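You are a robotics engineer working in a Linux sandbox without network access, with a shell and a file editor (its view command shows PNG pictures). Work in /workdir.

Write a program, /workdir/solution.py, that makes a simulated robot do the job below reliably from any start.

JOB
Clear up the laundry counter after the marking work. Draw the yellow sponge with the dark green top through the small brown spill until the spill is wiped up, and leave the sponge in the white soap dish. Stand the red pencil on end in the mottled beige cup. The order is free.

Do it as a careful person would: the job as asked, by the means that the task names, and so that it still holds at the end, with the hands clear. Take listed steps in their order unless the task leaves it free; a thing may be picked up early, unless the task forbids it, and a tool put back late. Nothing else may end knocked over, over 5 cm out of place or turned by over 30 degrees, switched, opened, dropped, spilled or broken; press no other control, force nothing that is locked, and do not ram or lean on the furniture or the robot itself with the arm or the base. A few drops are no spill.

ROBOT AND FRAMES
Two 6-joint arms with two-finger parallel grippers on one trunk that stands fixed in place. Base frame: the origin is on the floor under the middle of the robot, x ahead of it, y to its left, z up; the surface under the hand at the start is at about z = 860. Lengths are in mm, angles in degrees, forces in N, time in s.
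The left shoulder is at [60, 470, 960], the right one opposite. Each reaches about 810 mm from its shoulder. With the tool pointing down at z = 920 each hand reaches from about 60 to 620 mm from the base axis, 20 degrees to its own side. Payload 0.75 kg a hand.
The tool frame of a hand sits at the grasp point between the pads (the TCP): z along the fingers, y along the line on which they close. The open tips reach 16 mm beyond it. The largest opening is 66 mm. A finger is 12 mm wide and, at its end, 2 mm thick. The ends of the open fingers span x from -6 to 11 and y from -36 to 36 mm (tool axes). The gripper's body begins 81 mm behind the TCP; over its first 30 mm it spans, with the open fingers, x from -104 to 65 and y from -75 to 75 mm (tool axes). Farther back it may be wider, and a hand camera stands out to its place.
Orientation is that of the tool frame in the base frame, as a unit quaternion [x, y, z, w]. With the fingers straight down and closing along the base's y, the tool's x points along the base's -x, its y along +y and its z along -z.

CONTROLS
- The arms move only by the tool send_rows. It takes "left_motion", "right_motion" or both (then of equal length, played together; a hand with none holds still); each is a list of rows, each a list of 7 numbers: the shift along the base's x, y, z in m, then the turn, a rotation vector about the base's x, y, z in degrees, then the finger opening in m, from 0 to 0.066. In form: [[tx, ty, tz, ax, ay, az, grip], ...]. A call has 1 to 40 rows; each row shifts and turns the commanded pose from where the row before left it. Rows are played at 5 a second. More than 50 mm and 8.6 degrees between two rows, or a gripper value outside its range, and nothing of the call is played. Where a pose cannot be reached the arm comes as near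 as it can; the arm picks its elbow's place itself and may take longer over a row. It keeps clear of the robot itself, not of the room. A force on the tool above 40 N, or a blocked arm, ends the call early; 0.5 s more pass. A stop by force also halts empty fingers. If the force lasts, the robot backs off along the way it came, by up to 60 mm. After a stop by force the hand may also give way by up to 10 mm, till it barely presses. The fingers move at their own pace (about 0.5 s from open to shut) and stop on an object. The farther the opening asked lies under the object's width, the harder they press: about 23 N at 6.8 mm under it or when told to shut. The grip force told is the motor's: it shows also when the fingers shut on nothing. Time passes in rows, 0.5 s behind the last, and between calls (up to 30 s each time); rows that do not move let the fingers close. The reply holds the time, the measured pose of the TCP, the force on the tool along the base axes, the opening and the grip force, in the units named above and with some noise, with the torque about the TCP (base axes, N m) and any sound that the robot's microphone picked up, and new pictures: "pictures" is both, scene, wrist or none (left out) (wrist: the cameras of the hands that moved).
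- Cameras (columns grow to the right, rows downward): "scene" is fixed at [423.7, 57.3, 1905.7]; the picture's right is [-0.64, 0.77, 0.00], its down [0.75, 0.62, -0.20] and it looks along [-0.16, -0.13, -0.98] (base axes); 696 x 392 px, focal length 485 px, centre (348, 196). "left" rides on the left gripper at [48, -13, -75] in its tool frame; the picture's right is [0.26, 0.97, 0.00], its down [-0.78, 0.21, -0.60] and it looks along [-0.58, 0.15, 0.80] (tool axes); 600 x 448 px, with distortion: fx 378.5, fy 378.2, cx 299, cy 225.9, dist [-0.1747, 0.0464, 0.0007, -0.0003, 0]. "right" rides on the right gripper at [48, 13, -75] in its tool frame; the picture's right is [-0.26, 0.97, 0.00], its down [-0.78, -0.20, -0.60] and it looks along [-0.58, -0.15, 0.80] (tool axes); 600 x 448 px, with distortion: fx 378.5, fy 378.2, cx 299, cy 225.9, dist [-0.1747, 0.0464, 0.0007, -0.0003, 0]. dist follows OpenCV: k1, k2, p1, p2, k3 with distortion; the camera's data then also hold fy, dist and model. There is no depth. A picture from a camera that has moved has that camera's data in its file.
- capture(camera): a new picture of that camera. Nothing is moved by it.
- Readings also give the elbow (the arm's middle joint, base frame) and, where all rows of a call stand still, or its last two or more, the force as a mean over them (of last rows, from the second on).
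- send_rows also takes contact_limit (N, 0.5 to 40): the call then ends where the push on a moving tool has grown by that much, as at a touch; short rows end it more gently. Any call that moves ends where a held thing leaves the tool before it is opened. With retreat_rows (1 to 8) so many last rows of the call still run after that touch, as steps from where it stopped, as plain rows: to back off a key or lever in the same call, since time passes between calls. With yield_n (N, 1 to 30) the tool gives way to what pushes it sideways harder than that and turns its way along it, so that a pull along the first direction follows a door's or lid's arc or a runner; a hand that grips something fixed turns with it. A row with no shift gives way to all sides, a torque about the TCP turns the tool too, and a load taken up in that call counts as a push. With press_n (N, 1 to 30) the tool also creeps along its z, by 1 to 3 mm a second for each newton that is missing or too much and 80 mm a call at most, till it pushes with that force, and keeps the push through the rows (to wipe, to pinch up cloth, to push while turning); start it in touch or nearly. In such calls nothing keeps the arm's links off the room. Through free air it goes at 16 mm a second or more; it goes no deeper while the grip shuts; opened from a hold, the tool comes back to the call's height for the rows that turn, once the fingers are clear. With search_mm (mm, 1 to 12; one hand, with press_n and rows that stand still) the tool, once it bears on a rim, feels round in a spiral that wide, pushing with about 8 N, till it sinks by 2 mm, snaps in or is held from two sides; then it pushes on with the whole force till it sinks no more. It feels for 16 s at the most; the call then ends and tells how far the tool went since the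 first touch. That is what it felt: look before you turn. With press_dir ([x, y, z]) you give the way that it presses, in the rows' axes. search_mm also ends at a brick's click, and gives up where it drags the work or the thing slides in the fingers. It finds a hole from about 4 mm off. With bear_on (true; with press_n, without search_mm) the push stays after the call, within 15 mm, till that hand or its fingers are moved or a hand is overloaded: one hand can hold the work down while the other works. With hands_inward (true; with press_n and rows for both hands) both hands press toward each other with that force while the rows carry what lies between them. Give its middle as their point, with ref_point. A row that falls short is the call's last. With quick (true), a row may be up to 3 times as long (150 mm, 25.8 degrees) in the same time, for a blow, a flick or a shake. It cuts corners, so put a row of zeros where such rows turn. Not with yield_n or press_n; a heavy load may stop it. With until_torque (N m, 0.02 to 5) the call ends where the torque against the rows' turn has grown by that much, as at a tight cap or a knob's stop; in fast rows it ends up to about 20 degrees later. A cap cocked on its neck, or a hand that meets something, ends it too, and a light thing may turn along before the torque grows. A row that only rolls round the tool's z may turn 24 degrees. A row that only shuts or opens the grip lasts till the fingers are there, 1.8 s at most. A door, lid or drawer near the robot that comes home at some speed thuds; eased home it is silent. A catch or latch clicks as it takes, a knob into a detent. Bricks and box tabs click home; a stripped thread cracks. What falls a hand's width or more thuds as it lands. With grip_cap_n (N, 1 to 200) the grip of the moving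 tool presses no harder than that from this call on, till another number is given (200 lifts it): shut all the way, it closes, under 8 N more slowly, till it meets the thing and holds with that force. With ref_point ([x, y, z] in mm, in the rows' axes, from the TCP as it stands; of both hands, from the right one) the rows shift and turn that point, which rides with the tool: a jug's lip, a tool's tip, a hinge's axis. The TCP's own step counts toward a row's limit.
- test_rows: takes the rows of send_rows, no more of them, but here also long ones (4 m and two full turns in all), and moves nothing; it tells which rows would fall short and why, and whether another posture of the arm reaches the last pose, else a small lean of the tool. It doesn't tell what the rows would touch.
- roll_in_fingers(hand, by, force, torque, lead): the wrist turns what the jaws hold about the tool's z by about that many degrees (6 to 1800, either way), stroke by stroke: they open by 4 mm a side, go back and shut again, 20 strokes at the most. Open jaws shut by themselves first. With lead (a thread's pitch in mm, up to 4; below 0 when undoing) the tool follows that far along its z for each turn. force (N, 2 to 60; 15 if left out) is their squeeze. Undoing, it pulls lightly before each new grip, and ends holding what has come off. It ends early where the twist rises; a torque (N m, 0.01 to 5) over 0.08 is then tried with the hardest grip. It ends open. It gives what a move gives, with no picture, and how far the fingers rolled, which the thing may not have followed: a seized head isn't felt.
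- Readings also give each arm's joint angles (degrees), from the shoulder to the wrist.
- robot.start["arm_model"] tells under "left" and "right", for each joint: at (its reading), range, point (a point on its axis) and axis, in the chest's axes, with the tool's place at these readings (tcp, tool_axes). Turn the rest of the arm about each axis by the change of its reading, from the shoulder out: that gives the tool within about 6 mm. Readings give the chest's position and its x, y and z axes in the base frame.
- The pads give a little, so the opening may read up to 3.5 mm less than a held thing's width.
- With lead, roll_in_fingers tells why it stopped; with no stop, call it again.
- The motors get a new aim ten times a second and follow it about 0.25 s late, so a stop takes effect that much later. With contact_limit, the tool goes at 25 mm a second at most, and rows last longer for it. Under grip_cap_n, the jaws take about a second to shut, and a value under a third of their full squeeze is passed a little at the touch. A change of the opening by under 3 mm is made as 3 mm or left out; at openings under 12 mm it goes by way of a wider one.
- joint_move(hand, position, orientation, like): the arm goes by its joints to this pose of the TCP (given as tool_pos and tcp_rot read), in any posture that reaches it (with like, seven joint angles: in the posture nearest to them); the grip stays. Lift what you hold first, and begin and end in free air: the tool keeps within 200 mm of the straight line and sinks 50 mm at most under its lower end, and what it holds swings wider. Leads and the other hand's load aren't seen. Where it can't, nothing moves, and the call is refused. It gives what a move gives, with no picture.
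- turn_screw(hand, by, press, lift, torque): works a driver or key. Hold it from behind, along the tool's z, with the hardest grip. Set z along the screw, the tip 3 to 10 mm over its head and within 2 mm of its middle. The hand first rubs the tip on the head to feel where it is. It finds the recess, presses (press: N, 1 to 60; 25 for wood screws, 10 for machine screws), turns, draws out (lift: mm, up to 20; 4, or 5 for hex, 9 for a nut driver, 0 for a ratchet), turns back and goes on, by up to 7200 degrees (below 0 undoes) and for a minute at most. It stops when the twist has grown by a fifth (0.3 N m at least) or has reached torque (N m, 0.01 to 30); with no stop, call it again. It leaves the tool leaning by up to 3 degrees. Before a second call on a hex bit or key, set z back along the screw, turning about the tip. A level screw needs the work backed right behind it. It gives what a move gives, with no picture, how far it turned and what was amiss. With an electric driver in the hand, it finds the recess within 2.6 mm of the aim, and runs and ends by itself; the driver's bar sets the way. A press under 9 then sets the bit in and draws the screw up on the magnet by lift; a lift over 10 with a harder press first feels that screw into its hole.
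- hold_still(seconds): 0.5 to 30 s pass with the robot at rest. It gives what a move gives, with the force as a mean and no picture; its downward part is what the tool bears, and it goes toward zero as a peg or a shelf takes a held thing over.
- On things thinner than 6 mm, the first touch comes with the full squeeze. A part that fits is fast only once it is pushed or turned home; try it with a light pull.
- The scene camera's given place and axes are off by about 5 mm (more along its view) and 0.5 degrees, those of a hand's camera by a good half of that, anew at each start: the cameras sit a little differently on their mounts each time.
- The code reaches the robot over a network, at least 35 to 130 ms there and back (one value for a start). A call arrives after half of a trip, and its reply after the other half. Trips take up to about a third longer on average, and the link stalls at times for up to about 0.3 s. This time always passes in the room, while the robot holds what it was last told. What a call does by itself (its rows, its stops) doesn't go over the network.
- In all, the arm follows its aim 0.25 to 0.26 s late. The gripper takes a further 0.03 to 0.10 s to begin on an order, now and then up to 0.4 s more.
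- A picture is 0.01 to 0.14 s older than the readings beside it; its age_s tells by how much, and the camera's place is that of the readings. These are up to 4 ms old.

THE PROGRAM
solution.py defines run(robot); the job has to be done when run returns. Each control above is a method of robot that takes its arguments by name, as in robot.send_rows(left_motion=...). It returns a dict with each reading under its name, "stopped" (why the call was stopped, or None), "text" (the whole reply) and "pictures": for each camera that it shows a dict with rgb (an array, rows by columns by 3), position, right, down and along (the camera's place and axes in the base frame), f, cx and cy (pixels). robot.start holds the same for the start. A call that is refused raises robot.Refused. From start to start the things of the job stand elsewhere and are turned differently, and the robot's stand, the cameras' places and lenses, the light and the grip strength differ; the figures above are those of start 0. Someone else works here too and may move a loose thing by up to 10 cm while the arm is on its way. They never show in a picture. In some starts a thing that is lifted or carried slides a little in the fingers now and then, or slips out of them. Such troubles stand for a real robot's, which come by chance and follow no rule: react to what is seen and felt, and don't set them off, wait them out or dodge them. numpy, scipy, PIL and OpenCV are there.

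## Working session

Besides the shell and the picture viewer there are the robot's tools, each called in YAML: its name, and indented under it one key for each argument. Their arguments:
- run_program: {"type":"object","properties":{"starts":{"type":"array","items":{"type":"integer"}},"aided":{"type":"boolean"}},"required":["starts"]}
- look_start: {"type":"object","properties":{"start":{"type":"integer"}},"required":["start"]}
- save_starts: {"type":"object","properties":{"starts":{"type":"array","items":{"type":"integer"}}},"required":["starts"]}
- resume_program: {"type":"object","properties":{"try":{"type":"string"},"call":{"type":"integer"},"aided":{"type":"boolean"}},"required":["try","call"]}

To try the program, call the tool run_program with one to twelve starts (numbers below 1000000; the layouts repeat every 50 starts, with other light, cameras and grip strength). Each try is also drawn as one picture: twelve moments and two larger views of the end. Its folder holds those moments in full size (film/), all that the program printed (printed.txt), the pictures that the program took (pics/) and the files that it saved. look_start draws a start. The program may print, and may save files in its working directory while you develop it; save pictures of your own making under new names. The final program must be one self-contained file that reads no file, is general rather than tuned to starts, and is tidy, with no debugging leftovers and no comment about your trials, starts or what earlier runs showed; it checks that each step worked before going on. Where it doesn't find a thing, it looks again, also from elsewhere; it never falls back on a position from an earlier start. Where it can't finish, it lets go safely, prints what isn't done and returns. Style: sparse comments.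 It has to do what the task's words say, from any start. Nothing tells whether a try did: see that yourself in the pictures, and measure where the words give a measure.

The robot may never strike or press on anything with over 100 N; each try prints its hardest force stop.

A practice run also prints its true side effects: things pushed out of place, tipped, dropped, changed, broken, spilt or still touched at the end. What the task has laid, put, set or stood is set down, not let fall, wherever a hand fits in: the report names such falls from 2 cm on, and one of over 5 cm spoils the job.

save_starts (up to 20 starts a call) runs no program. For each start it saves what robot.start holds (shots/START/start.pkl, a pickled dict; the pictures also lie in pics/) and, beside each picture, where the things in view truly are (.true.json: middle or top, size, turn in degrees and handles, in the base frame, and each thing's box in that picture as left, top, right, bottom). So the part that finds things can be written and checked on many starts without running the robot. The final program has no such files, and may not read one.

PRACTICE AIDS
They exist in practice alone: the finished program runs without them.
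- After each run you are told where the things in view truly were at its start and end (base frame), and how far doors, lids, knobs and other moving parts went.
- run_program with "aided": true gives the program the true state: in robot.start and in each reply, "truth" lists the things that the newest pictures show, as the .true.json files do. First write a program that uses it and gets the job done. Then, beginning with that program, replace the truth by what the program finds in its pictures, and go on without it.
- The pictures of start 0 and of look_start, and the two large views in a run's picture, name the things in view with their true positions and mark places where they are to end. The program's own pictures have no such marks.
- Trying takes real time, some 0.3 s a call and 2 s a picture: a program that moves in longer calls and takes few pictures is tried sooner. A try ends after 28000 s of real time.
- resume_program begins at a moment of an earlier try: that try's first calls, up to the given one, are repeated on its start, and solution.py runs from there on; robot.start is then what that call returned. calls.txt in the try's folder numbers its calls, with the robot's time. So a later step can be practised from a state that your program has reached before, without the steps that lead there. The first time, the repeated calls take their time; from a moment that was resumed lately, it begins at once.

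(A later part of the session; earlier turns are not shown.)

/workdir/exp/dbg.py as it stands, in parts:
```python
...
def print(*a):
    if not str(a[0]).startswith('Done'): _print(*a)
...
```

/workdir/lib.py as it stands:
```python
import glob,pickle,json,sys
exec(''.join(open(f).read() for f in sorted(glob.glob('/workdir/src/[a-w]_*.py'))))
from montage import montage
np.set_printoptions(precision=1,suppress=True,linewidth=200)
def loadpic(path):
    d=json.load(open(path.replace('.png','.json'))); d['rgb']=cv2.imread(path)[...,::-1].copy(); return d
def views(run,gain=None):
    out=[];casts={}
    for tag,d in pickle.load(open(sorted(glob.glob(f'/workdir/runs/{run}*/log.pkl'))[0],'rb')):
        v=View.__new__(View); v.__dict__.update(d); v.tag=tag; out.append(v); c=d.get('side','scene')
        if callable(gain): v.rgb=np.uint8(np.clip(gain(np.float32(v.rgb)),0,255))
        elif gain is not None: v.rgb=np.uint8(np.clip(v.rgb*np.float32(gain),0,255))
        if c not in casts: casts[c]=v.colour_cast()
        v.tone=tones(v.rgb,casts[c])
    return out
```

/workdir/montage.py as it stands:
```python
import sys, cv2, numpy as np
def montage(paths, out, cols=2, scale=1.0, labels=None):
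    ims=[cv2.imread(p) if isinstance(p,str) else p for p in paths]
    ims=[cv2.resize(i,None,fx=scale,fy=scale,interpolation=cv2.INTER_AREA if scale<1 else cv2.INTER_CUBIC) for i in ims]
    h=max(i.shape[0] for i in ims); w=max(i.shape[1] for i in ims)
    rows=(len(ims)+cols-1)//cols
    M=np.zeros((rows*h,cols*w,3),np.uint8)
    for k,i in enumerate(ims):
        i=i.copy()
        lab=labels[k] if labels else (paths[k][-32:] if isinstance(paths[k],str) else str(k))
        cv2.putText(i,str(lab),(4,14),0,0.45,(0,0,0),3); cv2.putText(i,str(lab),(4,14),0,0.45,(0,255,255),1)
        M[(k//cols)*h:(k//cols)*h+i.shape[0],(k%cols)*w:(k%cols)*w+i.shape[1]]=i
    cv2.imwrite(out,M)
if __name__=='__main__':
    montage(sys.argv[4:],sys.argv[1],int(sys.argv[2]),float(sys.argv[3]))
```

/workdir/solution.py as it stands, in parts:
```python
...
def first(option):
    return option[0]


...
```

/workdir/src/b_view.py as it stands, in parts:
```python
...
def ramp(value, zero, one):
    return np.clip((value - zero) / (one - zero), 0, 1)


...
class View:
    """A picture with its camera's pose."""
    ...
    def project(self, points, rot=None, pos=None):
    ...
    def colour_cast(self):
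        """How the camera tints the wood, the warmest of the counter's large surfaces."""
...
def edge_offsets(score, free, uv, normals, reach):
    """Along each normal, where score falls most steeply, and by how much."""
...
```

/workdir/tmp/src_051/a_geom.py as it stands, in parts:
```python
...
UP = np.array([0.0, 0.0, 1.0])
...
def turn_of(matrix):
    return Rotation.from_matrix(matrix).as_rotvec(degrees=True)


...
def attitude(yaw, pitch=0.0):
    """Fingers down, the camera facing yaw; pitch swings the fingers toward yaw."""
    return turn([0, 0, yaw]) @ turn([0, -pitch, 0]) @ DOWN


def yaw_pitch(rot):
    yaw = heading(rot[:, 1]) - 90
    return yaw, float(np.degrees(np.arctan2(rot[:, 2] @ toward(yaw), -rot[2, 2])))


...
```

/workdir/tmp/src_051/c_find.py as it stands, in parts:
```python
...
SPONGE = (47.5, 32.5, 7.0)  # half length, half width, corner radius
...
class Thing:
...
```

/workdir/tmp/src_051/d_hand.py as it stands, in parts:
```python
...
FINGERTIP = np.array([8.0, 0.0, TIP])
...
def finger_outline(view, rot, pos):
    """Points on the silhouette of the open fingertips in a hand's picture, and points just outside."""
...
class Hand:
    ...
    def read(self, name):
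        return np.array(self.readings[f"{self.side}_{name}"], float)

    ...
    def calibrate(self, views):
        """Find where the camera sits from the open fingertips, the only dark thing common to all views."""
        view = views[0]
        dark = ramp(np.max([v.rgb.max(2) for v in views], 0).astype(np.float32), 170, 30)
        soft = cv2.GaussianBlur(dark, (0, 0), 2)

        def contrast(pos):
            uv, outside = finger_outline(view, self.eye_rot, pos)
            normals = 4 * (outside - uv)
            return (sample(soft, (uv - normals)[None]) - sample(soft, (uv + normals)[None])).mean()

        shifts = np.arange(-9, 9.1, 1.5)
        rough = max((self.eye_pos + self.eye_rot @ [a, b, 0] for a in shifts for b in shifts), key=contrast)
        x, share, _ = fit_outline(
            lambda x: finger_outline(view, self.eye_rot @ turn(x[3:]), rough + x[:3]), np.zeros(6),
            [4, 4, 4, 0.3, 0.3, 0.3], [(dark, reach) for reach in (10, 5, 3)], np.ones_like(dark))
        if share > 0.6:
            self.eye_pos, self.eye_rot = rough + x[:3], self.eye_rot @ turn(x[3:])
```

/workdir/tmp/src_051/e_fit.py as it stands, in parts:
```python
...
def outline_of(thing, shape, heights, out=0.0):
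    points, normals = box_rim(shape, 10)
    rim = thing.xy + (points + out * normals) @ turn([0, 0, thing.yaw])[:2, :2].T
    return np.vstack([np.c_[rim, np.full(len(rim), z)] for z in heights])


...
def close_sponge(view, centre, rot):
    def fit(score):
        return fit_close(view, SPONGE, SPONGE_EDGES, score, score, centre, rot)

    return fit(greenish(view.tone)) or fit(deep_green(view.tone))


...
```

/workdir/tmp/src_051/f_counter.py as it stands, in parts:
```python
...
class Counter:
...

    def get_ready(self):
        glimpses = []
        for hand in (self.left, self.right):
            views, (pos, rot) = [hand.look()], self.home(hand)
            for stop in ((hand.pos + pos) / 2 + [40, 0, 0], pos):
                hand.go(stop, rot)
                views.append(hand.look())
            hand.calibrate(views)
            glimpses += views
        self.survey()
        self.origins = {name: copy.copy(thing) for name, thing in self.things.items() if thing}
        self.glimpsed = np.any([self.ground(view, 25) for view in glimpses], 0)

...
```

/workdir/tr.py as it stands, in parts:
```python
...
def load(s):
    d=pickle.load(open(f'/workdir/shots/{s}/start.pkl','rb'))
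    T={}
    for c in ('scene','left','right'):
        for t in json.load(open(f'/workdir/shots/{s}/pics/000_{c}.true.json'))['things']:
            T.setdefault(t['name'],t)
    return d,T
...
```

View /workdir/tmp/m.png

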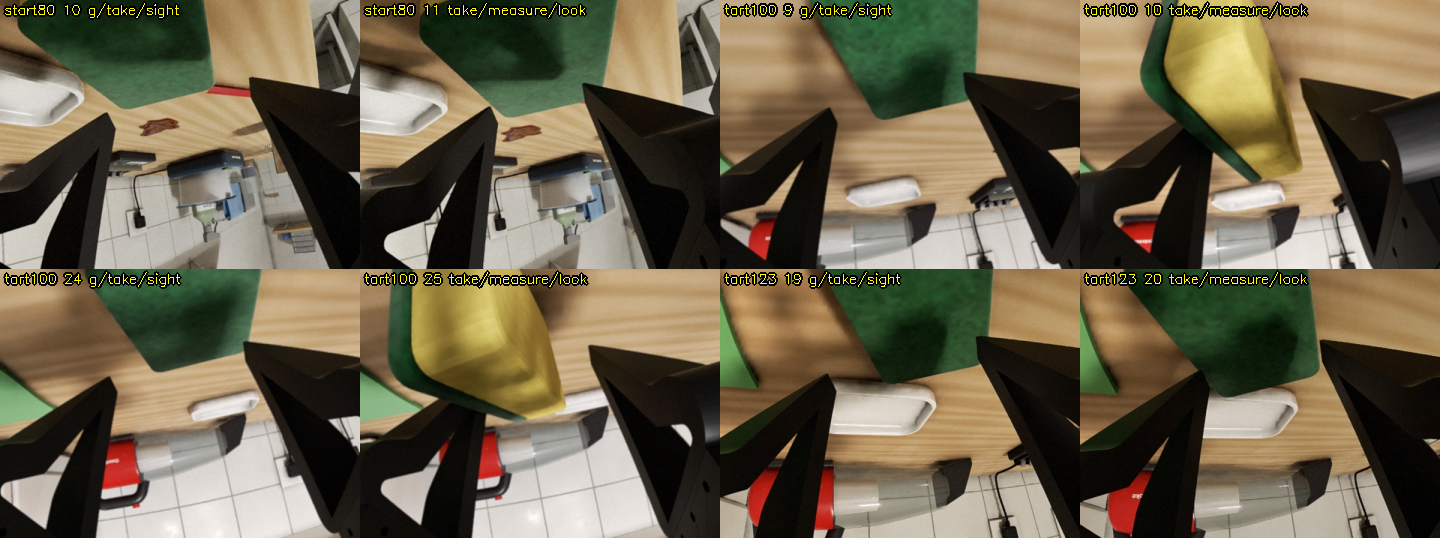

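```bash
cd /workdir; rm -rf tmp/src_056; cp -r src tmp/src_056; cat > tmp/c2.py <<'E'
from lib import *
for run,a,b in (('049_start100',15,25),('051_start100',67,79),('054_start42',57,67)):
    st,calls=pickle.load(open(f'runs/{run}/calls.pkl','rb')); print(run)
    for i in range(a,b):
        n,k,o=calls[i]; r=k.get('right_motion')
        rot=Rotation.from_quat(o['right_tcp_rot']).as_matrix() if 'right_tcp_rot' in o else None
        if r: print(i+1,len(r),r[-1][-1],k.get('pictures'),np.array(o['right_tool_pos']),np.round(yaw_pitch(rot),1),'roll %.1f'%np.degrees(np.arcsin(rot[2,1])),np.array(o['right_ft_force']),o['right_gripper_width'],o['right_gripper_force'],o['stopped'])
E
PYTHONPATH=.:$PYTHONPATH python3 tmp/c2.py; sed -n 15,26p runs/049_start100/calls.txt; cat mkresume.py; cat exp/trace.py exp/full.py
```

```text
049_start100
16 1 0.066 wrist [ 337.9 -265.3  920.4] [23.1 21. ] roll -2.1 [-0.2  2.   7. ] 66.1 0.0 None
17 4 0.066 None [ 326.1 -245.6  923.2] [24.  22.8] roll -21.0 [ -6.3 -13.1  -1.3] 66.1 0.0 None
18 1 0.066 None [ 326.3 -241.3  924.2] [23.6 22.6] roll -20.9 [ -5.  -12.1  -2.6] 66.1 0.1 None
19 3 0.066 None [ 325.7 -240.3  903.3] [23.6 22.6] roll -20.6 [0.9 2.4 7.4] 66.1 0.1 None
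20 1 0.066 None [ 325.2 -240.5  901.1] [23.7 22.6] roll -20.7 [1.1 3.5 7.7] 66.1 0.0 None
21 12 0.066 None [ 336.  -267.1  885.1] [22.7 22. ] roll -2.4 [1.2 2.2 7.9] 66.1 0.1 None
22 3 0.044 None [ 335.  -267.9  883. ] [22.9 21.4] roll -2.5 [-4.9 -2.7  2.5] 44.1 0.0 None
23 1 0.044 None [ 333.9 -269.8  910.3] [22.8 21.5] roll -2.4 [ -1.2  -0.5 -11.1] 44.1 0.1 None
24 1 0.044 wrist [ 334.  -269.9  910.8] [22.8 21.5] roll -2.5 [ 0.2  0.1 -9.9] 44.1 0.0 None
25 2 0.066 None [ 334.3 -270.2  911. ] [22.5 21.6] roll -2.6 [3.  1.5 0.6] 66.1 0.0 None
051_start100
68 1 0.066 wrist [ 345.7 -301.7  923.9] [14.4 37.1] roll -2.3 [-0.1  2.2  7.5] 66.1 0.1 None
69 4 0.066 None [ 342.  -278.2  923.8] [13.3 41.7] roll -21.7 [ -5.7 -12.    0. ] 66.1 0.0 None
70 1 0.066 None [ 341.2 -274.9  924.5] [13.1 41.4] roll -21.5 [ -4.9 -12.4  -0.6] 66.1 0.0 None
71 3 0.066 None [ 343.1 -272.   905.4] [13.1 41.9] roll -21.3 [1.6 1.9 7.8] 66.1 0.1 None
72 1 0.066 None [ 342.1 -275.4  900.8] [13.9 41.9] roll -21.7 [3.5 8.4 1.5] 66.1 0.0 None
73 12 0.066 None [ 347.1 -304.2  886.6] [12.7 39.1] roll -3.2 [3.5 1.8 0.7] 66.1 0.0 None
74 1 0.066 None [ 348.  -302.8  887.8] [13.5 39.5] roll -3.8 [ 1.5 -2.2 -4.9] 66.1 0.1 None
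75 1 0.066 None [ 348.2 -302.   889.7] [13.  40.1] roll -3.4 [ 1.6 -1.7 -9. ] 66.1 0.1 None
76 3 0.052 None [ 348.3 -301.7  890.1] [12.8 39.9] roll -3.2 [-0.3  0.4 -8.2] 51.9 0.0 None
77 1 0.052 None [ 350.  -301.   919.6] [13.3 40.4] roll -3.4 [ 0.6  0.4 -9.7] 51.9 0.0 None
78 1 0.052 wrist [ 350.  -300.8  920.3] [13.  40.5] roll -3.2 [  1.9   0.  -10.2] 51.9 0.1 None
79 2 0.066 None [ 350.5 -302.1  920.9] [12.9 40.3] roll -3.3 [ 1.2  3.8 -7.6] 66.1 0.0 None
054_start42
58 1 0.066 wrist [341.  -53.6 942. ] [79.6 36.6] roll 3.2 [10.7 10.8 -4.6] 65.5 0.0 None
59 4 0.066 None [368.  -58.5 942.8] [80.5 39.4] roll 22.2 [-13.2  -8.6  -0.7] 65.5 0.0 None
60 1 0.066 None [368.7 -58.2 945.4] [81.3 40.1] roll 22.4 [-13.6  -9.4  -0.1] 65.5 0.1 None
61 3 0.066 None [370.3 -58.2 924.2] [81.6 40.2] roll 21.6 [1.9 1.2 5.2] 65.5 0.0 None
62 1 0.066 None [368.8 -58.2 921.3] [81.5 39.7] roll 21.3 [1.7 0.3 5.4] 65.5 0.1 None
63 12 0.066 None [342.4 -53.6 909.3] [79.7 37.2] roll 4.3 [7.9 3.9 1.7] 65.5 0.2 None
64 3 0.052 None [342.2 -53.9 908.9] [79.4 37.1] roll 4.5 [5.8 3.3 1.8] 50.6 3.1 None
65 1 0.052 None [341.4 -52.3 934.7] [79.7 36.8] roll 4.3 [ 6.3  6.5 -5. ] 52.6 0.1 None
66 1 0.052 wrist [341.1 -52.  935.4] [79.8 37.1] roll 4.4 [ 6.8  7.4 -6.4] 52.6 0.1 None
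67 2 0.066 None [341.1 -51.8 935.8] [79.8 37.1] roll 4.4 [ 4.6  5.2 -6.2] 65.5 0.1 None
15 23.7 s send_rows
16 24.4 s send_rows
17 26.1 s send_rows
18 26.9 s send_rows
19 28.1 s send_rows
20 28.8 s send_rows
21 31.8 s send_rows
22 33.2 s send_rows
23 34.0 s send_rows
24 34.8 s send_rows
25 36.4 s send_rows
26 38.0 s send_rows
"""mkresume.py RUN -> exp/state.py : resumed(robot) gives (Spy robot, Counter) in a resume_program"""
from lib import *
run=sys.argv[1]; st,calls=pickle.load(open(f'runs/{run}/calls.pkl','rb')); V=views(run)
eyes={v.side:[x.tolist() for x in v.eye] for v in V if hasattr(v,'eye')}
open('exp/state.py','w').write(f'''

ARM_MODEL={st['arm_model']!r}
EYES={eyes!r}
CASTS={ {v.side:(v.colour_cast()+np.zeros(3)).tolist() for v in V[:6][::-1] if hasattr(v,'eye')} !r}
def resumed(robot):
    robot=Spy(robot); start=dict(robot.start); start['arm_model']=ARM_MODEL
    start['pictures']={{c:robot.r.capture(camera=c)['pictures'][c] for c in('left','right','scene')}}
    robot.start=start; C=Counter(robot)
    for h in(C.left,C.right):
        h.eye_pos,h.eye_rot=map(np.array,EYES[h.side]); h.cast=np.float32(CASTS[h.side]); h.grip=min(OPEN,h.width+0.2)
    return robot,C
''')
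def _trace(cls,name):
    f=getattr(cls,name)
    def g(self,*a,**k):
        note('>>',cls.__name__,name,'call',len(self.counter.robot.calls) if hasattr(self,'counter') else len(self.robot.calls))
        if name in('nudge','search','draw_near','tip_over'): print('  *',name)
        r=f(self,*a,**k)
        if name=='done': note('   done ->',r)
        return r
    setattr(cls,name,g)
for _c,_ns in ((Wiping,'run done'),(Stowing,'run done land seat nudge draw_near uncover'),(Standing,'run done take line_up put_back recover'),(Sponge,'take let_go put_back recover'),(Counter,'search')):
    for _n in _ns.split(): _trace(_c,_n)
_attempt=attempt
def attempt(step,*a):
    def g(*a):
        try: return step(*a)
        except Trouble as t: note('TROUBLE',t); raise
        except Exception: print('EXC',traceback.format_exc()[-900:]); raise
    return _attempt(g,*a)


_run=run
def run(robot):
    robot=Spy(robot)
    try: _run(robot)
    finally:
        robot.save(); print('calls',len(robot.calls))
def _trace(cls,name):
    f=getattr(cls,name)
    def g(self,*a,**k):
        note('>>',cls.__name__,name,'call',len(self.counter.robot.calls) if hasattr(self,'counter') else len(self.robot.calls))
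        if name in('nudge','search','draw_near','tip_over'): print('  *',name)
        r=f(self,*a,**k)
        if name=='done': note('   done ->',r)
        return r
    setattr(cls,name,g)
for _c,_ns in ((Wiping,'run done'),(Stowing,'run done land seat nudge draw_near uncover'),(Standing,'run done take line_up put_back recover'),(Sponge,'take let_go put_back recover'),(Counter,'search')):
    for _n in _ns.split(): _trace(_c,_n)
_attempt=attempt
def attempt(step,*a):
    def g(*a):
        try: return step(*a)
        except Trouble as t: note('TROUBLE',t); raise
        except Exception: print('EXC',traceback.format_exc()[-900:]); raise
    return _attempt(g,*a)
```

```bash
cd /workdir && cat > mkreplay.py <<'E'
"""mkreplay.py RUN first last chunk -> solution.py replays calls first..last with wrist pictures every chunk rows"""
import pickle,sys
run,a,b,n=sys.argv[1],*map(int,sys.argv[2:5]); st,calls=pickle.load(open(f'runs/{run}/calls.pkl','rb'))
R=[calls[i-1][1]['right_motion'] for i in range(a,b+1)]
open('solution.py','w').write(f'''R={R!r}
def show(o):
    t=[t for t in o.get('truth',[]) if 'sponge' in t['name'] and 'bath' not in t['name']]
    print(o['right_tool_pos'],o['right_gripper_width'],o['right_gripper_force'],[{{k:v for k,v in x.items() if k not in('name','box')}} for x in t])
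def run(robot):
    show(robot.send_rows(right_motion=[[0]*6+[R[0][0][6]]],pictures='wrist'))
    for rows in R:
        for i in range(0,len(rows),{n}): show(robot.send_rows(right_motion=rows[i:i+{n}],pictures='wrist'))
''')
E
python3 mkreplay.py 049_start100 21 23 3
```

```text
(no output)
```

resume_program:
  try: "049_start100"
  call: 20
  aided: true

```text
start 100: the program ran to its end; ended at 37 s after 7 calls; force stops 0; side effects: bath sponge tipped; bath sponge is still touched; bath sponge was laid on the spill, not wiped over it; picture: runs/057_start100/film.png
truly, at the start (base frame, mm): sponge middle [322.0, -251.0, 876.0]; soap dish middle [605.0, -240.0, 868.0], turned 112.0 degrees; eye pencil middle [315.0, 38.0, 864.0], turned 175.0 degrees; brush cup middle [364.0, 184.0, 905.0], turned 58.0 degrees; mixing cup middle [420.0, 500.0, 903.0], turned -90.0 degrees; ultrasonic cleaner lid middle [608.0, 260.0, 984.0], turned to -0.0 degrees (shut 0.0, open 105.0); sensor soap dispenser middle [566.0, 660.0, 947.0], turned -90.0 degrees; ultrasonic cleaner start button middle [521.0, 220.0, 909.0], slid to -0.0 (shut 0.0, open 4.0); sensor soap dispenser switch middle [600.0, 619.0, 875.0], turned to -11.0 degrees (shut -11.0, open 11.0); ultrasonic cleaner middle [592.0, 260.0, 920.0], turned -90.0 degrees; glass cleaner spray bottle middle [759.0, 502.0, 1005.0], turned -70.0 degrees
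truly, at the end (base frame, mm): sponge middle [331.0, -271.0, 893.0]; soap dish middle [605.0, -240.0, 868.0], turned 112.0 degrees; eye pencil middle [315.0, 38.0, 864.0], turned 175.0 degrees; brush cup middle [364.0, 184.0, 905.0], turned 58.0 degrees; green wiping cloth middle [412.0, -522.0, 863.0], its own corners [[313.0, -418.0, 863.0], [307.0, -616.0, 863.0], [506.0, -622.0, 864.0], [512.0, -425.0, 865.0]], 100% lying open; mixing cup middle [420.0, 500.0, 903.0], turned -90.0 degrees; battery charger middle [650.0, 0.0, 875.0], turned -90.0 degrees; hand vacuum middle [750.0, -309.0, 936.0], turned -90.0 degrees; battery charger spring contact middle [689.0, -32.0, 886.0], slid to -0.0 (shut 0.0, open 4.0); ultrasonic cleaner start button middle [521.0, 220.0, 909.0], slid to -0.0 (shut 0.0, open 4.0)
truly, parts that move: ultrasonic cleaner lid turns from 0 (shut) to 105 (open) degrees: -0 at the start, -0 to -0 on the way, -0 at the end; ultrasonic cleaner start button slides from 0 (shut) to 4 (open) mm: -0 at the start, -0 to -0 on the way, -0 at the end; sensor soap dispenser switch turns from -11 (shut) to 11 (open) degrees: -11 at the start, -11 to -11 on the way, -11 at the end; battery charger spring contact slides from 0 (shut) to 4 (open) mm: -0 at the start, -0 to -0 on the way, -0 at the end; hand vacuum power button slides from 0 (shut) to 2 (open) mm: -0 at the start, -0 to -0 on the way, -0 at the end; cleaning cupboard right door turns from 0 (shut) to 100 (open) degrees: 0 at the start, 0 to 0 on the way, 0 at the end
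[325.3, -240.6, 900.9] 66.1 0.0 [{'centre': [322.0, -251.0, 876.0], 'corners': [[353.0, -207.0, 863.0], [269.0, -239.0, 863.0], [291.0, -295.0, 889.0], [375.0, -263.0, 863.0]], 'top_z': 892.0}]
[331.3, -253.0, 901.0] 66.1 0.0 [{'centre': [326.0, -259.0, 887.0], 'corners': [[355.0, -212.0, 886.0], [272.0, -246.0, 888.0], [296.0, -306.0, 886.0], [379.0, -273.0, 886.0]], 'top_z': 914.0}]
[334.6, -259.8, 898.8] 66.1 0.1 [{'centre': [329.0, -265.0, 890.0], 'corners': [[358.0, -219.0, 897.0], [276.0, -254.0, 901.0], [300.0, -312.0, 883.0], [382.0, -277.0, 881.0]], 'top_z': 923.0}]
[336.1, -263.7, 892.9] 66.1 0.1 [{'centre': [333.0, -275.0, 893.0], 'corners': [[366.0, -240.0, 911.0], [284.0, -283.0, 912.0], [299.0, -311.0, 874.0], [381.0, -267.0, 873.0]], 'top_z': 925.0}]
[337.8, -268.8, 885.7] 66.1 0.1 [{'centre': [333.0, -276.0, 893.0], 'corners': [[367.0, -241.0, 874.0], [285.0, -284.0, 873.0], [299.0, -311.0, 912.0], [381.0, -267.0, 911.0]], 'top_z': 925.0}]
[337.6, -269.0, 884.8] 44.1 0.0 [{'centre': [331.0, -271.0, 893.0], 'corners': [[365.0, -236.0, 911.0], [283.0, -279.0, 913.0], [296.0, -306.0, 874.0], [379.0, -263.0, 873.0]], 'top_z': 925.0}]
[337.2, -269.4, 908.4] 44.1 0.1 [{'centre': [331.0, -271.0, 893.0], 'corners': [[365.0, -236.0, 874.0], [283.0, -279.0, 873.0], [297.0, -306.0, 912.0], [379.0, -263.0, 911.0]], 'top_z': 925.0}]
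```

```bash
cd /workdir && ls runs/057_start100/pics | head -40; cat pm.py
```

```text
026_right.json
026_right.png
027_right.json
027_right.png
028_right.json
028_right.png
030_right.json
030_right.png
031_right.json
031_right.png
032_right.json
032_right.png
033_right.json
033_right.png
import cv2,numpy as np,sys,glob
def pm(run,names,cols=4,s=.6):
    ims=[]
    for n in names:
        f=glob.glob(f'/workdir/runs/{run}*/pics/{int(n):03d}_*.png')[0]
        im=cv2.resize(cv2.imread(f),(600,448)); cv2.putText(im,str(n),(8,30),0,1,(0,255,255),2); ims.append(im)
    while len(ims)%cols: ims.append(0*ims[0])
    out=np.vstack([np.hstack(ims[i:i+cols]) for i in range(0,len(ims),cols)])
    return cv2.resize(out,None,fx=s,fy=s,interpolation=cv2.INTER_AREA)
if __name__=='__main__':
    cv2.imwrite(sys.argv[1],pm(sys.argv[2],sys.argv[3:]))
```

```bash
cd /workdir && python3 pm.py tmp/m.png 057_start100 26 27 28 30 31 32 33
```

```text
(no output)
```

View /workdir/tmp/m.png

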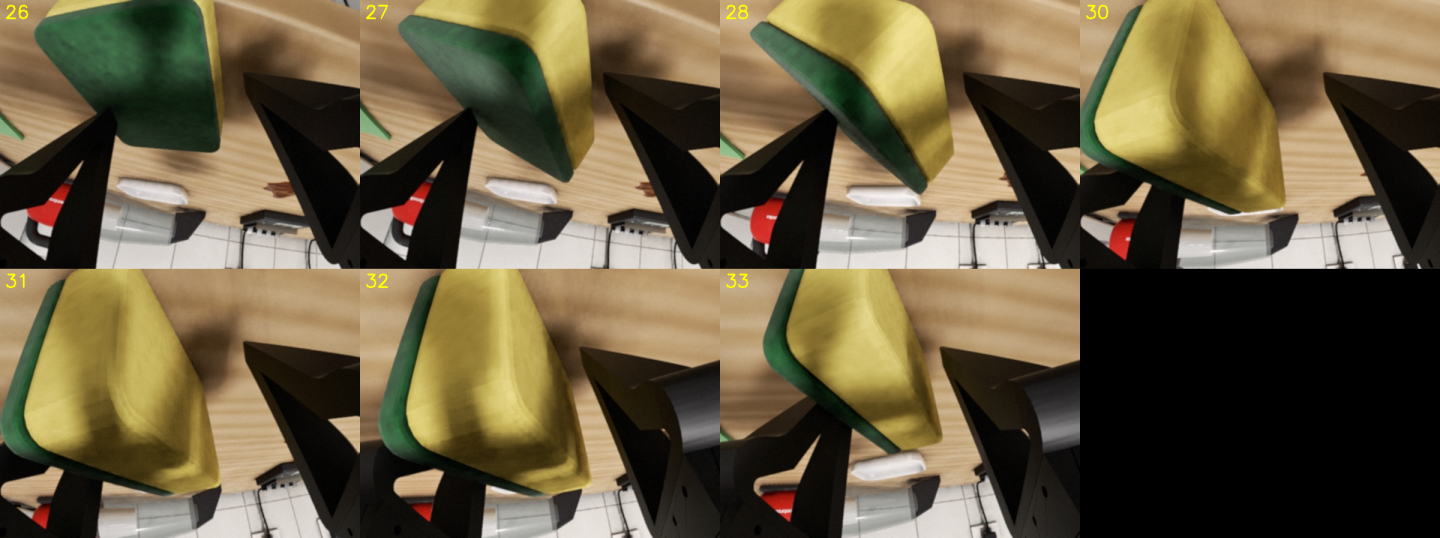

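```bash
cd /workdir && cat > tmp/c3.py <<'E'
from lib import *
V=views('049_start100'); v9=V[9]
st,calls=pickle.load(open('runs/049_start100/calls.pkl','rb'))
eye_pos,eye_rot=v9.eye; print('eye',eye_pos)
s=close_sponge(v9,*v9.args[1:]); print('close',s.centre,s.yaw,s.tilt,'tool',v9.tool[0])
def rel(s,pos,rot):
    for side in(1,-1):
        print('   tip',side,(pos+rot@(FINGERTIP+[0,side*33,0])-s.centre)@s.rot)
    print('   rot',turn_of(s.rot.T@rot@attitude(0,24).T))
rel(s,*v9.tool)
o=calls[15][2]; R0=Rotation.from_quat(o['right_tcp_rot']).as_matrix(); tilt=v9.tool[1]@R0.T; lift=v9.tool[0][2]-o['right_tool_pos'][2]
o=calls[19][2]; rot=tilt@Rotation.from_quat(o['right_tcp_rot']).as_matrix(); pos=np.array(o['right_tool_pos'])+lift*UP
print('believed'); rel(s,pos,rot)
p=loadpic('runs/057_start100/pics/026_right.png'); cast=[x for x in V if getattr(x,'side','')=='right'][0].colour_cast()
v=View(p,cast,rot@eye_rot,pos+rot@eye_pos); v.free=v9.free
c,r=s.centre,s.rot
for k in range(3):
    t=close_sponge(v,c,r); c,r=t.centre,t.rot; print('seen',t.score); rel(t,pos,rot)
im=v.rgb[...,::-1].copy()
for x,col in((s,(255,0,0)),(t,(255,0,255))):
    for u in v.project(x.centre+outline_of(Thing((0,0)),SPONGE,[0.])@x.rot.T): cv2.circle(im,tuple(np.int32(u)),2,col,-1)
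im2=v9.rgb[...,::-1].copy()
for u in v9.project(s.centre+outline_of(Thing((0,0)),SPONGE,[0.])@s.rot.T): cv2.circle(im2,tuple(np.int32(u)),2,(255,0,255),-1)
for i in(im,im2):
  for u in finger_outline(v,eye_rot,eye_pos)[0]: cv2.circle(i,tuple(np.int32(u)),1,(0,255,255),-1)
cv2.imwrite('tmp/m.png',np.hstack([im2,im]))
E
PYTHONPATH=.:$PYTHONPATH python3 tmp/c3.py
```

```text
eye [ 50.7  12.8 -77.5]
close [ 331.4 -256.8  890.9] 22.702422391581948 [-0.2 -0.1  0. ] tool [ 337.9 -265.3  928. ]
   tip 1 [ 1.6 22.7 19.5]
   tip -1 [  1.9 -43.3  18.9]
   rot [0.6 0.6 0.3]
believed
   tip 1 [-0.3 43.2 -9.3]
   tip -1 [ -0.2 -19.5  11.1]
   rot [-18.    0.1   0.1]
seen 0.8979591836734694
   tip 1 [ -5.6  47.9 -14.4]
   tip -1 [ -3.8 -15.2   5. ]
   rot [-17.1   1.3   1.4]
seen 0.8979591836734694
   tip 1 [ -5.6  47.9 -14.4]
   tip -1 [ -3.8 -15.2   5. ]
   rot [-17.1   1.3   1.4]
seen 0.8979591836734694
   tip 1 [ -5.6  47.9 -14.4]
   tip -1 [ -3.8 -15.2   5. ]
   rot [-17.1   1.3   1.4]
```

View /workdir/tmp/m.png

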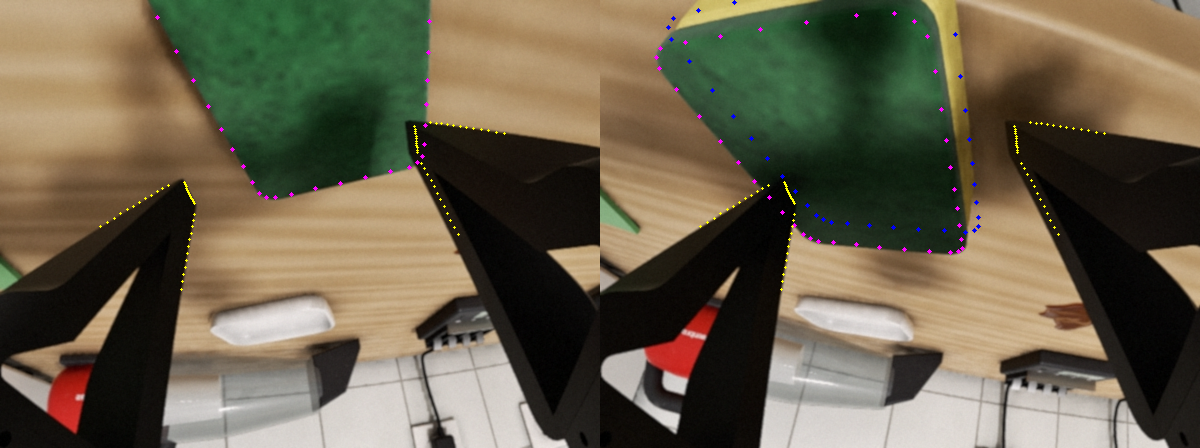

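```bash
cd /workdir && cat > tmp/c4.py <<'E'
from lib import *
import os
rows=[]
for d in sorted(glob.glob('runs/04[4-9]_*')+glob.glob('runs/05[0-4]_*')):
    if not os.path.exists(d+'/log.pkl'): continue
    log=pickle.load(open(d+'/log.pkl','rb'))
    if len(log)<6 or 'get_ready' not in log[0][0]: continue
    out=[]
    for side,idx in(('left',range(3)),('right',range(3,6))):
        vs=[]
        for k in idx:
            v=View.__new__(View); v.__dict__.update(log[k][1]); vs.append(v)
        later=[x for t,x in log[6:] if x.get('side')==side]
        if not later: out.append('-'); continue
        ep,er=later[0]['eye']
        dark=ramp(np.max([v.rgb.max(2) for v in vs],0).astype(np.float32),170,30)
        uv,o=finger_outline(vs[0],er,ep); n=o-uv
        off,s=edge_offsets(dark,np.ones_like(dark),uv,n,14)
        m=np.median(off.reshape(6,12),1)
        out.append(f"{np.round(ep-vs[0].eye[0],1)} {m}"+(' BAD' if np.abs(m).max()>2.5 else ''))
    print(d[5:],*out,sep=' | ')
E
PYTHONPATH=.:$PYTHONPATH python3 tmp/c4.py
```

```text
044_start101 | [-0.6  0.3  0.7] [ 0.  -0.   0.1 -0.  -0.  -0. ] | [-2.3 -3.5  1. ] [ 0.2 -0.   0.  -0.2  0.  -0.1]
044_start124 | [-2.1 -3.4 -0.8] [ 0.1 -0.   0.1 -0.  -0.   0. ] | [-6.1  1.9  2.9] [ 0.  -0.1  0.  -0.1  0.1 -0.2]
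044_start53 | [-0.1  1.8 -1.4] [-0.   0.  -0.   0.   0.1 -0. ] | [-5.2 -3.9  0.3] [  0.1  -0.4   0.4   0.1 -10.7  -7.5] BAD
044_start55 | [-1.5 -1.9  0.4] [ 0.   0.1 -0.1 -0.1  0.1 -0.1] | [-0.1  3.2 -0.9] [ 0.2  0.1  0.  -0.3 -0.  -0. ]
044_start58 | [ 0.5  0.7 -1.8] [-0.   0.1 -0.1  0.   0.  -0. ] | [-2.1 -4.6  1.5] [ 0.1  0.  -0.  -0.1  0.1 -0.1]
044_start59 | [ 4.7  1.7 -2.5] [ 0.   0.1  0.  -0.1  0.  -0.1] | [-2.2  0.7  3.2] [-0.1  0.1 -0.1 -0.   0.  -0.1]
044_start61 | [ 9.1 -2.3 -4.2] [-0.1  0.   0.   0.   0.1  0. ] | [ 1.8 -2.3  0.2] [ 0.   0.1 -0.  -0.1  0.  -0.1]
044_start62 | [2.8 1.6 0.8] [-0.   0.1 -0.1  0.  -0.1  0.1] | [-1.7  1.7  3. ] [-0.  -0.  -0.   0.1 -0.1  0.1]
044_start64 | [ 2.2 -0.  -2.6] [-0.   0.   0.   0.1  0.   0. ] | [2.4 0.3 0.8] [-0.1 -0.1  0.1 -0.   0.1 -0.1]
044_start66 | [-0.5  2.  -2.6] [-0.2  0.  -0.   0.2 -0.   0. ] | [ 1.1  4.5 -0.9] [-0.1  0.1 -0.  -0.1  0.1 -0.1]
046_start116 | [-0.   2.   4.1] [-0.1  0.  -0.1  0.1 -0.1  0.1] | [0.5 0.  0.2] [-0.1  0.1 -0.1 -0.   0.1 -0.1]
046_start50 | [ 1.7 -0.9 -0.3] [-0.1 -0.1  0.1  0.   0.   0. ] | [ 2.5 -4.8  2.4] [ 0.1  0.   0.  -0.1  0.  -0.1]
046_start54 | [-3.9 -0.2 -2.6] [ 0.  0.  0. -0. -0.  0.] | [-0.2 -2.4 -0.5] [ 0.1 -0.   0.1 -0.1  0.  -0. ]
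046_start57 | [ 1.4  1.6 -1.9] [-0.2  0.  -0.   0.2  0.   0.1] | [ 0.5 -1.4  1.2] [ 0.1 -0.2  0.1  0.   0.1  0. ]
046_start67 | [-0.1  2.4 -1.9] [-0.  -0.1  0.1 -0.  -0.   0.1] | [-0.9  2.4  1.6] [-0.1  0.  -0.1  0.   0.  -0.1]
046_start68 | [ 3.3 -0.4 -3.9] [-0.2  0.1 -0.1  0.   0.1 -0. ] | [ 2.5  0.5 -0.8] [ 0.1  0.1 -0.  -0.1 -0.   0.1]
046_start69 | [-2.   0.8  6.7] [-0.  -0.  -0.1  0.  -0.  -0. ] | [-1.   0.3  2. ] [ 0.   0.1 -0.1 -0.  -0.1 -0. ]
046_start70 | [-3.2  0.1  0. ] [-0.   0.  -0.   0.   0.  -0.1] | [-1.4 -0.7  3. ] [-0.1  0.1 -0.1  0.   0.1 -0.1]
046_start71 | [-1.   2.9  0.3] [-0.  -0.  -0.   0.   0.1 -0. ] | [1.1 2.2 2.6] [-0.1 -0.  -0.   0.   0.1 -0.1]
046_start72 | [ 4.  -4.3 -0.4] [-0.   0.1 -0.1 -0.1  0.1 -0.1] | [-1.3  1.5  5. ] [ 0.2  0.1 -0.1 -0.3 -0.  -0.1]
047_start73 | [ 2.5  0.2 -5.4] [-0.1  0.1 -0.1  0.   0.1 -0. ] | [-5.1 -0.7  0.9] [  0.1  -0.3   0.3   0.  -12.4  -9.1] BAD
047_start76 | [ 1.5  1.5 -2.5] [-0.1  0.1 -0.2  0.  -0.   0. ] | [ 3.8  3.1 -2.4] [-0.1  0.  -0.   0.1  0.  -0. ]
047_start77 | [-0.9  2.  -0. ] [-0.2  0.2 -0.4  0.   0.  -0.1] | [2.  0.6 0. ] [ 0.1 -0.   0.1 -0.  -0.1  0.1]
047_start78 | [-0.4 -2.5  1.6] [-0.2 -0.1  0.1  0.1  0.1 -0.1] | [-2.2 -2.6  1.7] [-0.  -0.1  0.   0.  -0.  -0. ]
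047_start79 | [ 2.7 -0.1 -1.4] [-0.   0.1 -0.1 -0.  -0.   0. ] | [-2.1 -0.5  2.5] [-0.1 -0.  -0.   0.   0.  -0.1]
047_start80 | [ 0.7 -0.8 -1. ] [-0.  -0.   0.   0.1 -0.1  0.1] | [3.1 0.4 0.2] [ 0.   0.1 -0.1 -0.  -0.   0. ]
047_start81 | [ 1.4  2.8 -0.3] [ 0.1  0.  -0.1 -0.1 -0.1 -0. ] | [ 2.  -0.5 -1.2] [ 0.1  0.1 -0.  -0.2  0.  -0. ]
047_start82 | [-0.7  2.  -4.3] [ 0.   0.  -0.  -0.   0.1 -0.1] | [-2.2 -3.5  5.9] [-0.2  0.  -0.1  0.1  0.  -0.1]
047_start83 | [-3.5  3.   3.3] [ 0. -0.  0.  0. -0.  0.] | [ 2.7 -0.8 -1.5] [-0.   0.  -0.1 -0.1  0.1 -0.2]
047_start84 | [ 3.3 -1.1 -1.5] [ 0.   0.1 -0.1 -0.1  0.  -0.1] | [-1.4 -2.4  0.8] [ 0.3 -0.   0.1 -0.2 -0.1  0.1]
047_start86 | [ 1.   1.  -1.1] [ 0. -0.  0. -0. -0. -0.] | [-1.2  0.8  0.9] [-0.  -0.  -0.1  0.1  0.  -0. ]
047_start88 | [-2.7  2.5  0.3] [-0.   0.1 -0.1 -0.  -0.1  0.1] | [ 0.2 -3.4  1.5] [ 0.1  0.1 -0.1 -0.1 -0.  -0. ]
048_start107 | [ 1.5  0.4 -1.5] [-0.1 -0.1  0.1  0.1 -0.   0.1] | [ 4.4  1.6 -1.3] [-0.2  0.  -0.   0.1  0.1 -0.1]
048_start132 | [ 1.7 -0.5 -4.6] [-0.1  0.2 -0.2 -0.   0.  -0.1] | [-1.8 -0.5  2.6] [ 0. -0.  0. -0. -0. -0.]
048_start82 | [-0.7  2.  -4.3] [ 0.   0.  -0.  -0.   0.1 -0.1] | [-2.2 -3.5  5.9] [-0.2  0.  -0.1  0.1  0.  -0.1]
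049_start100 | [-2.5 -0.8 -2.5] [-0.  -0.   0.   0.1  0.  -0. ] | [ 2.7  0.8 -2.4] [-0.1  9.   6.7 -0.1  0.2 -0.4] BAD
049_start102 | [ 0.  -1.  -6.4] [ 0.   0.1 -0.  -0.  -0.   0.1] | [-2.4 -0.2 -2. ] [ 0.  -0.2  0.2  0.1 -0.   0. ]
049_start103 | [ 3.2  3.4 -1.5] [-0.   0.   0.   0.1 -0.1  0.2] | [-2.6  1.   2.1] [ 0.1  0.  -0.   0.1 -0.   0.1]
049_start105 | [ 1.3 -1.1 -0.2] [-0.1  0.  -0.1  0.1  0.  -0. ] | [2.1 1.1 1.6] [-0.1 -0.1 -0.   0.1  0.1 -0. ]
049_start106 | [2.4 0.1 1.3] [-0.1  0.  -0.1  0.   0.1 -0.1] | [-0.9 -2.  -0.1] [-0.1  0.  -0.   0.   0.1 -0.1]
049_start108 | [ 2.9  0.1 -6.1] [ 0.   0.1 -0.  -0.   0.   0. ] | [ 1.2 -0.7 -0.9] [ 0. -0.  0. -0. -0.  0.]
049_start109 | [ 1.4 -0.   1.4] [ 0.1 -0.   0.  -0.1  0.1 -0.1] | [1.4 2.  1.5] [-0. -0. -0.  0. -0.  0.]
049_start110 | [-2.7  2.1 -3.5] [-0.1  0.1 -0.1  0.   0.1 -0.1] | [-0.5  3.1  3.6] [-0.1  0.1 -0.2 -0.   0.  -0. ]
049_start111 | [ 3.7  1.6 -3.6] [ 0.1 -0.   0.  -0.  -0.1  0.1] | [ 5.   0.5 -4.3] [ 0.1  0.1 -0.1 -0.1  0.1 -0.2]
049_start137 | [ 4.  -1.9 -3.8] [-0.  0.  0.  0.  0.  0.] | [-3.3 -3.2  5. ] [ 0.1 -0.1  0.1 -0.   0.  -0.1]
049_start182 | [0.9 2.9 2. ] [-0.1 -0.   0.   0.1 -0.1  0.1] | [-5.  -0.7  4.5] [-0.  -0.  -0.   0.   0.1 -0.1]
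049_start89 | [ 4.1 -3.1 -7.5] [0.  0.1 0.1 0.  0.  0.1] | [-3.   1.6 -1.9] [ 0.1  0.   0.  -0.1 -0.   0. ]
051_start100 | [-2.5 -0.8 -2.5] [-0.  -0.   0.   0.1  0.  -0. ] | [ 2.6  0.8 -2.4] [-0.   9.   6.7 -0.1  0.2 -0.4] BAD
052_start104 | [-4.2 -0.6 -1. ] [ 0.  -0.   0.1  0.2 -0.1  0.1] | [-2.  -1.   0.9] [ 0.1 -0.   0.  -0.1  0.  -0.1]
052_start112 | [-2.3 -2.8 -0.1] [-0.1 -0.1  0.1  0.1 -0.1  0.1] | [ 0.7 -2.1 -4. ] [ 0.  -0.1  0.1 -0.1  0.1 -0.1]
052_start113 | [-1.8  0.4 -2.2] [-0.1  0.1 -0.2 -0.   0.1 -0.1] | [ 5.5  2.3 -6.1] [ 0.1  0.1  0.  -0.1  0.1 -0. ]
052_start114 | [ 2.2 -2.7 -3.8] [ 0.2  0.1  0.  -0.2 -0.   0. ] | [-0.7 -0.5  0.5] [-0.  -0.1  0.   0.   0.  -0.1]
052_start115 | [-5.7  4.7  3.5] [-0.   0.  -0.1  0.1 -0.1  0.1] | [ 0.8 -2.9  3.3] [-0.   0.1 -0.2 -0.1  0.1 -0.4]
052_start117 | [ 0.5 -1.2 -1.9] [-0.2  0.  -0.1  0.1  0.1 -0. ] | [ 5.6  1.5 -8.1] [ 0.1  0.1 -0.  -0.1  0.  -0. ]
052_start118 | [-1.  -1.5  1.2] [ 0.1 -0.   0.1  0.  -0.1  0.1] | [ 0.8 -0.6  1.3] [ 0.1  0.   0.1 -0.  -0.1  0.1]
052_start119 | [-0.8  1.9 -2.9] [-0.1  0.1 -0.1  0.1 -0.1  0.1] | [-1.3 -1.4  4.5] [ 0.   0.  -0.1  0.  -0.  -0.1]
052_start120 | [-4.   2.2  4.7] [-0.  -0.1  0.1  0.2 -0.   0.1] | [ 3.5 -1.2 -0.1] [ 0.  0.  0. -0.  0.  0.]
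052_start121 | [ 1.7  0.1 -4.7] [-0.1  0.1 -0.2 -0.1  0.1 -0.1] | [ 0.6  1.4 -4.2] [-0.  -0.   0.1  0.1  0.   0. ]
052_start122 | [-3.6 -1.3  0.5] [-0.  -0.   0.   0.1 -0.1  0.1] | [ 3.4 -2.2 -7.3] [ 0.   0.1 -0.1 -0.1  0.2 -0.2]
052_start123 | [1.7 0.5 0.3] [ 0.   0.1 -0.1 -0.1 -0.   0. ] | [-1.6 -2.8  3. ] [ 0.1  0.  -0.  -0.1 -0.1  0. ]
054_start42 | [ 4.8 -1.   2.1] [-0.   0.1 -0.1 -0.1  0.1 -0.1] | [-0.9 -1.4  7. ] [ 0.1 -0.1  0.1 -0.1 -0.   0. ]
054_start43 | [ 2.8 -0.2 -0.3] [-0.2  0.1 -0.1  0.1  0.1 -0. ] | [-0.6  1.4  3.5] [-0.   0.2 -0.2 -0.1  0.  -0.1]
054_start46 | [-3.9  0.1  3.3] [-0.1 -0.1  0.1  0.2 -0.   0.1] | [-0.4 -1.6 -0. ] [ 0.  -0.1  0.1  0.1 -0.   0.1]
```

```bash
cd /workdir && python3 - <<'E'
p='src/d_hand.py'; s=open(p).read()
old="""        shifts = np.arange(-9, 9.1, 1.5)
        rough = max((self.eye_pos + self.eye_rot @ [a, b, 0] for a in shifts for b in shifts), key=contrast)
"""
new="""        shifts = itertools.product(np.arange(-9, 9.1, 1.5), np.arange(-9, 9.1, 1.5), range(-12, 13, 2))
        rough = max((self.eye_pos + self.eye_rot @ shift for shift in shifts), key=contrast)
"""
assert old in s; open(p,'w').write(s.replace(old,new))
E
cat > tmp/c5.py <<'E'
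from lib import *
import os,time
n=0
for d in sorted(glob.glob('runs/0[3-5]?_*')):
    if not os.path.exists(d+'/log.pkl'): continue
    log=pickle.load(open(d+'/log.pkl','rb'))
    if len(log)<6 or not all('get_ready' in log[k][0] for k in range(6)): continue
    for side,idx in(('left',range(3)),('right',range(3,6))):
        vs=[]
        for k in idx:
            v=View.__new__(View); v.__dict__.update(log[k][1]); vs.append(v)
        h=Hand.__new__(Hand); h.eye_pos,h.eye_rot=vs[0].eye; t=time.time(); h.calibrate(vs); t=time.time()-t
        later=[x for t,x in log[6:] if x.get('side')==side]
        dark=ramp(np.max([v.rgb.max(2) for v in vs],0).astype(np.float32),170,30)
        uv,o=finger_outline(vs[0],h.eye_rot,h.eye_pos)
        off,s=edge_offsets(dark,np.ones_like(dark),uv,o-uv,14); m=np.median(off.reshape(6,12),1); n+=1
        ch=np.linalg.norm(h.eye_pos-later[0]['eye'][0]) if later else 0
        if np.abs(m).max()>.7 or ch>.7: print(d[5:],side,h.eye_pos-vs[0].eye[0],m,'changed %.1f'%ch,'%.1fs'%t,flush=True)
print(n)
E
PYTHONPATH=.:$PYTHONPATH timeout 570 python3 tmp/c5.py
```

```text
044_start53 right [-6.5 -2.9  4.6] [ 0.2 -0.1  0.1 -0.  -0.1  0.1] changed 4.6 0.6s
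047_start73 right [-6.7  0.4  5.9] [ 0.1  0.  -0.  -0.2  0.  -0.1] changed 5.4 0.6s
049_start100 right [ 3.7  2.3 -6.2] [ 0.1  0.3 -0.2 -0.2  0.  -0.1] changed 4.1 0.6s
051_start100 right [ 3.7  2.3 -6.1] [ 0.1  0.3 -0.2 -0.2 -0.  -0.1] changed 4.2 0.6s
224
```

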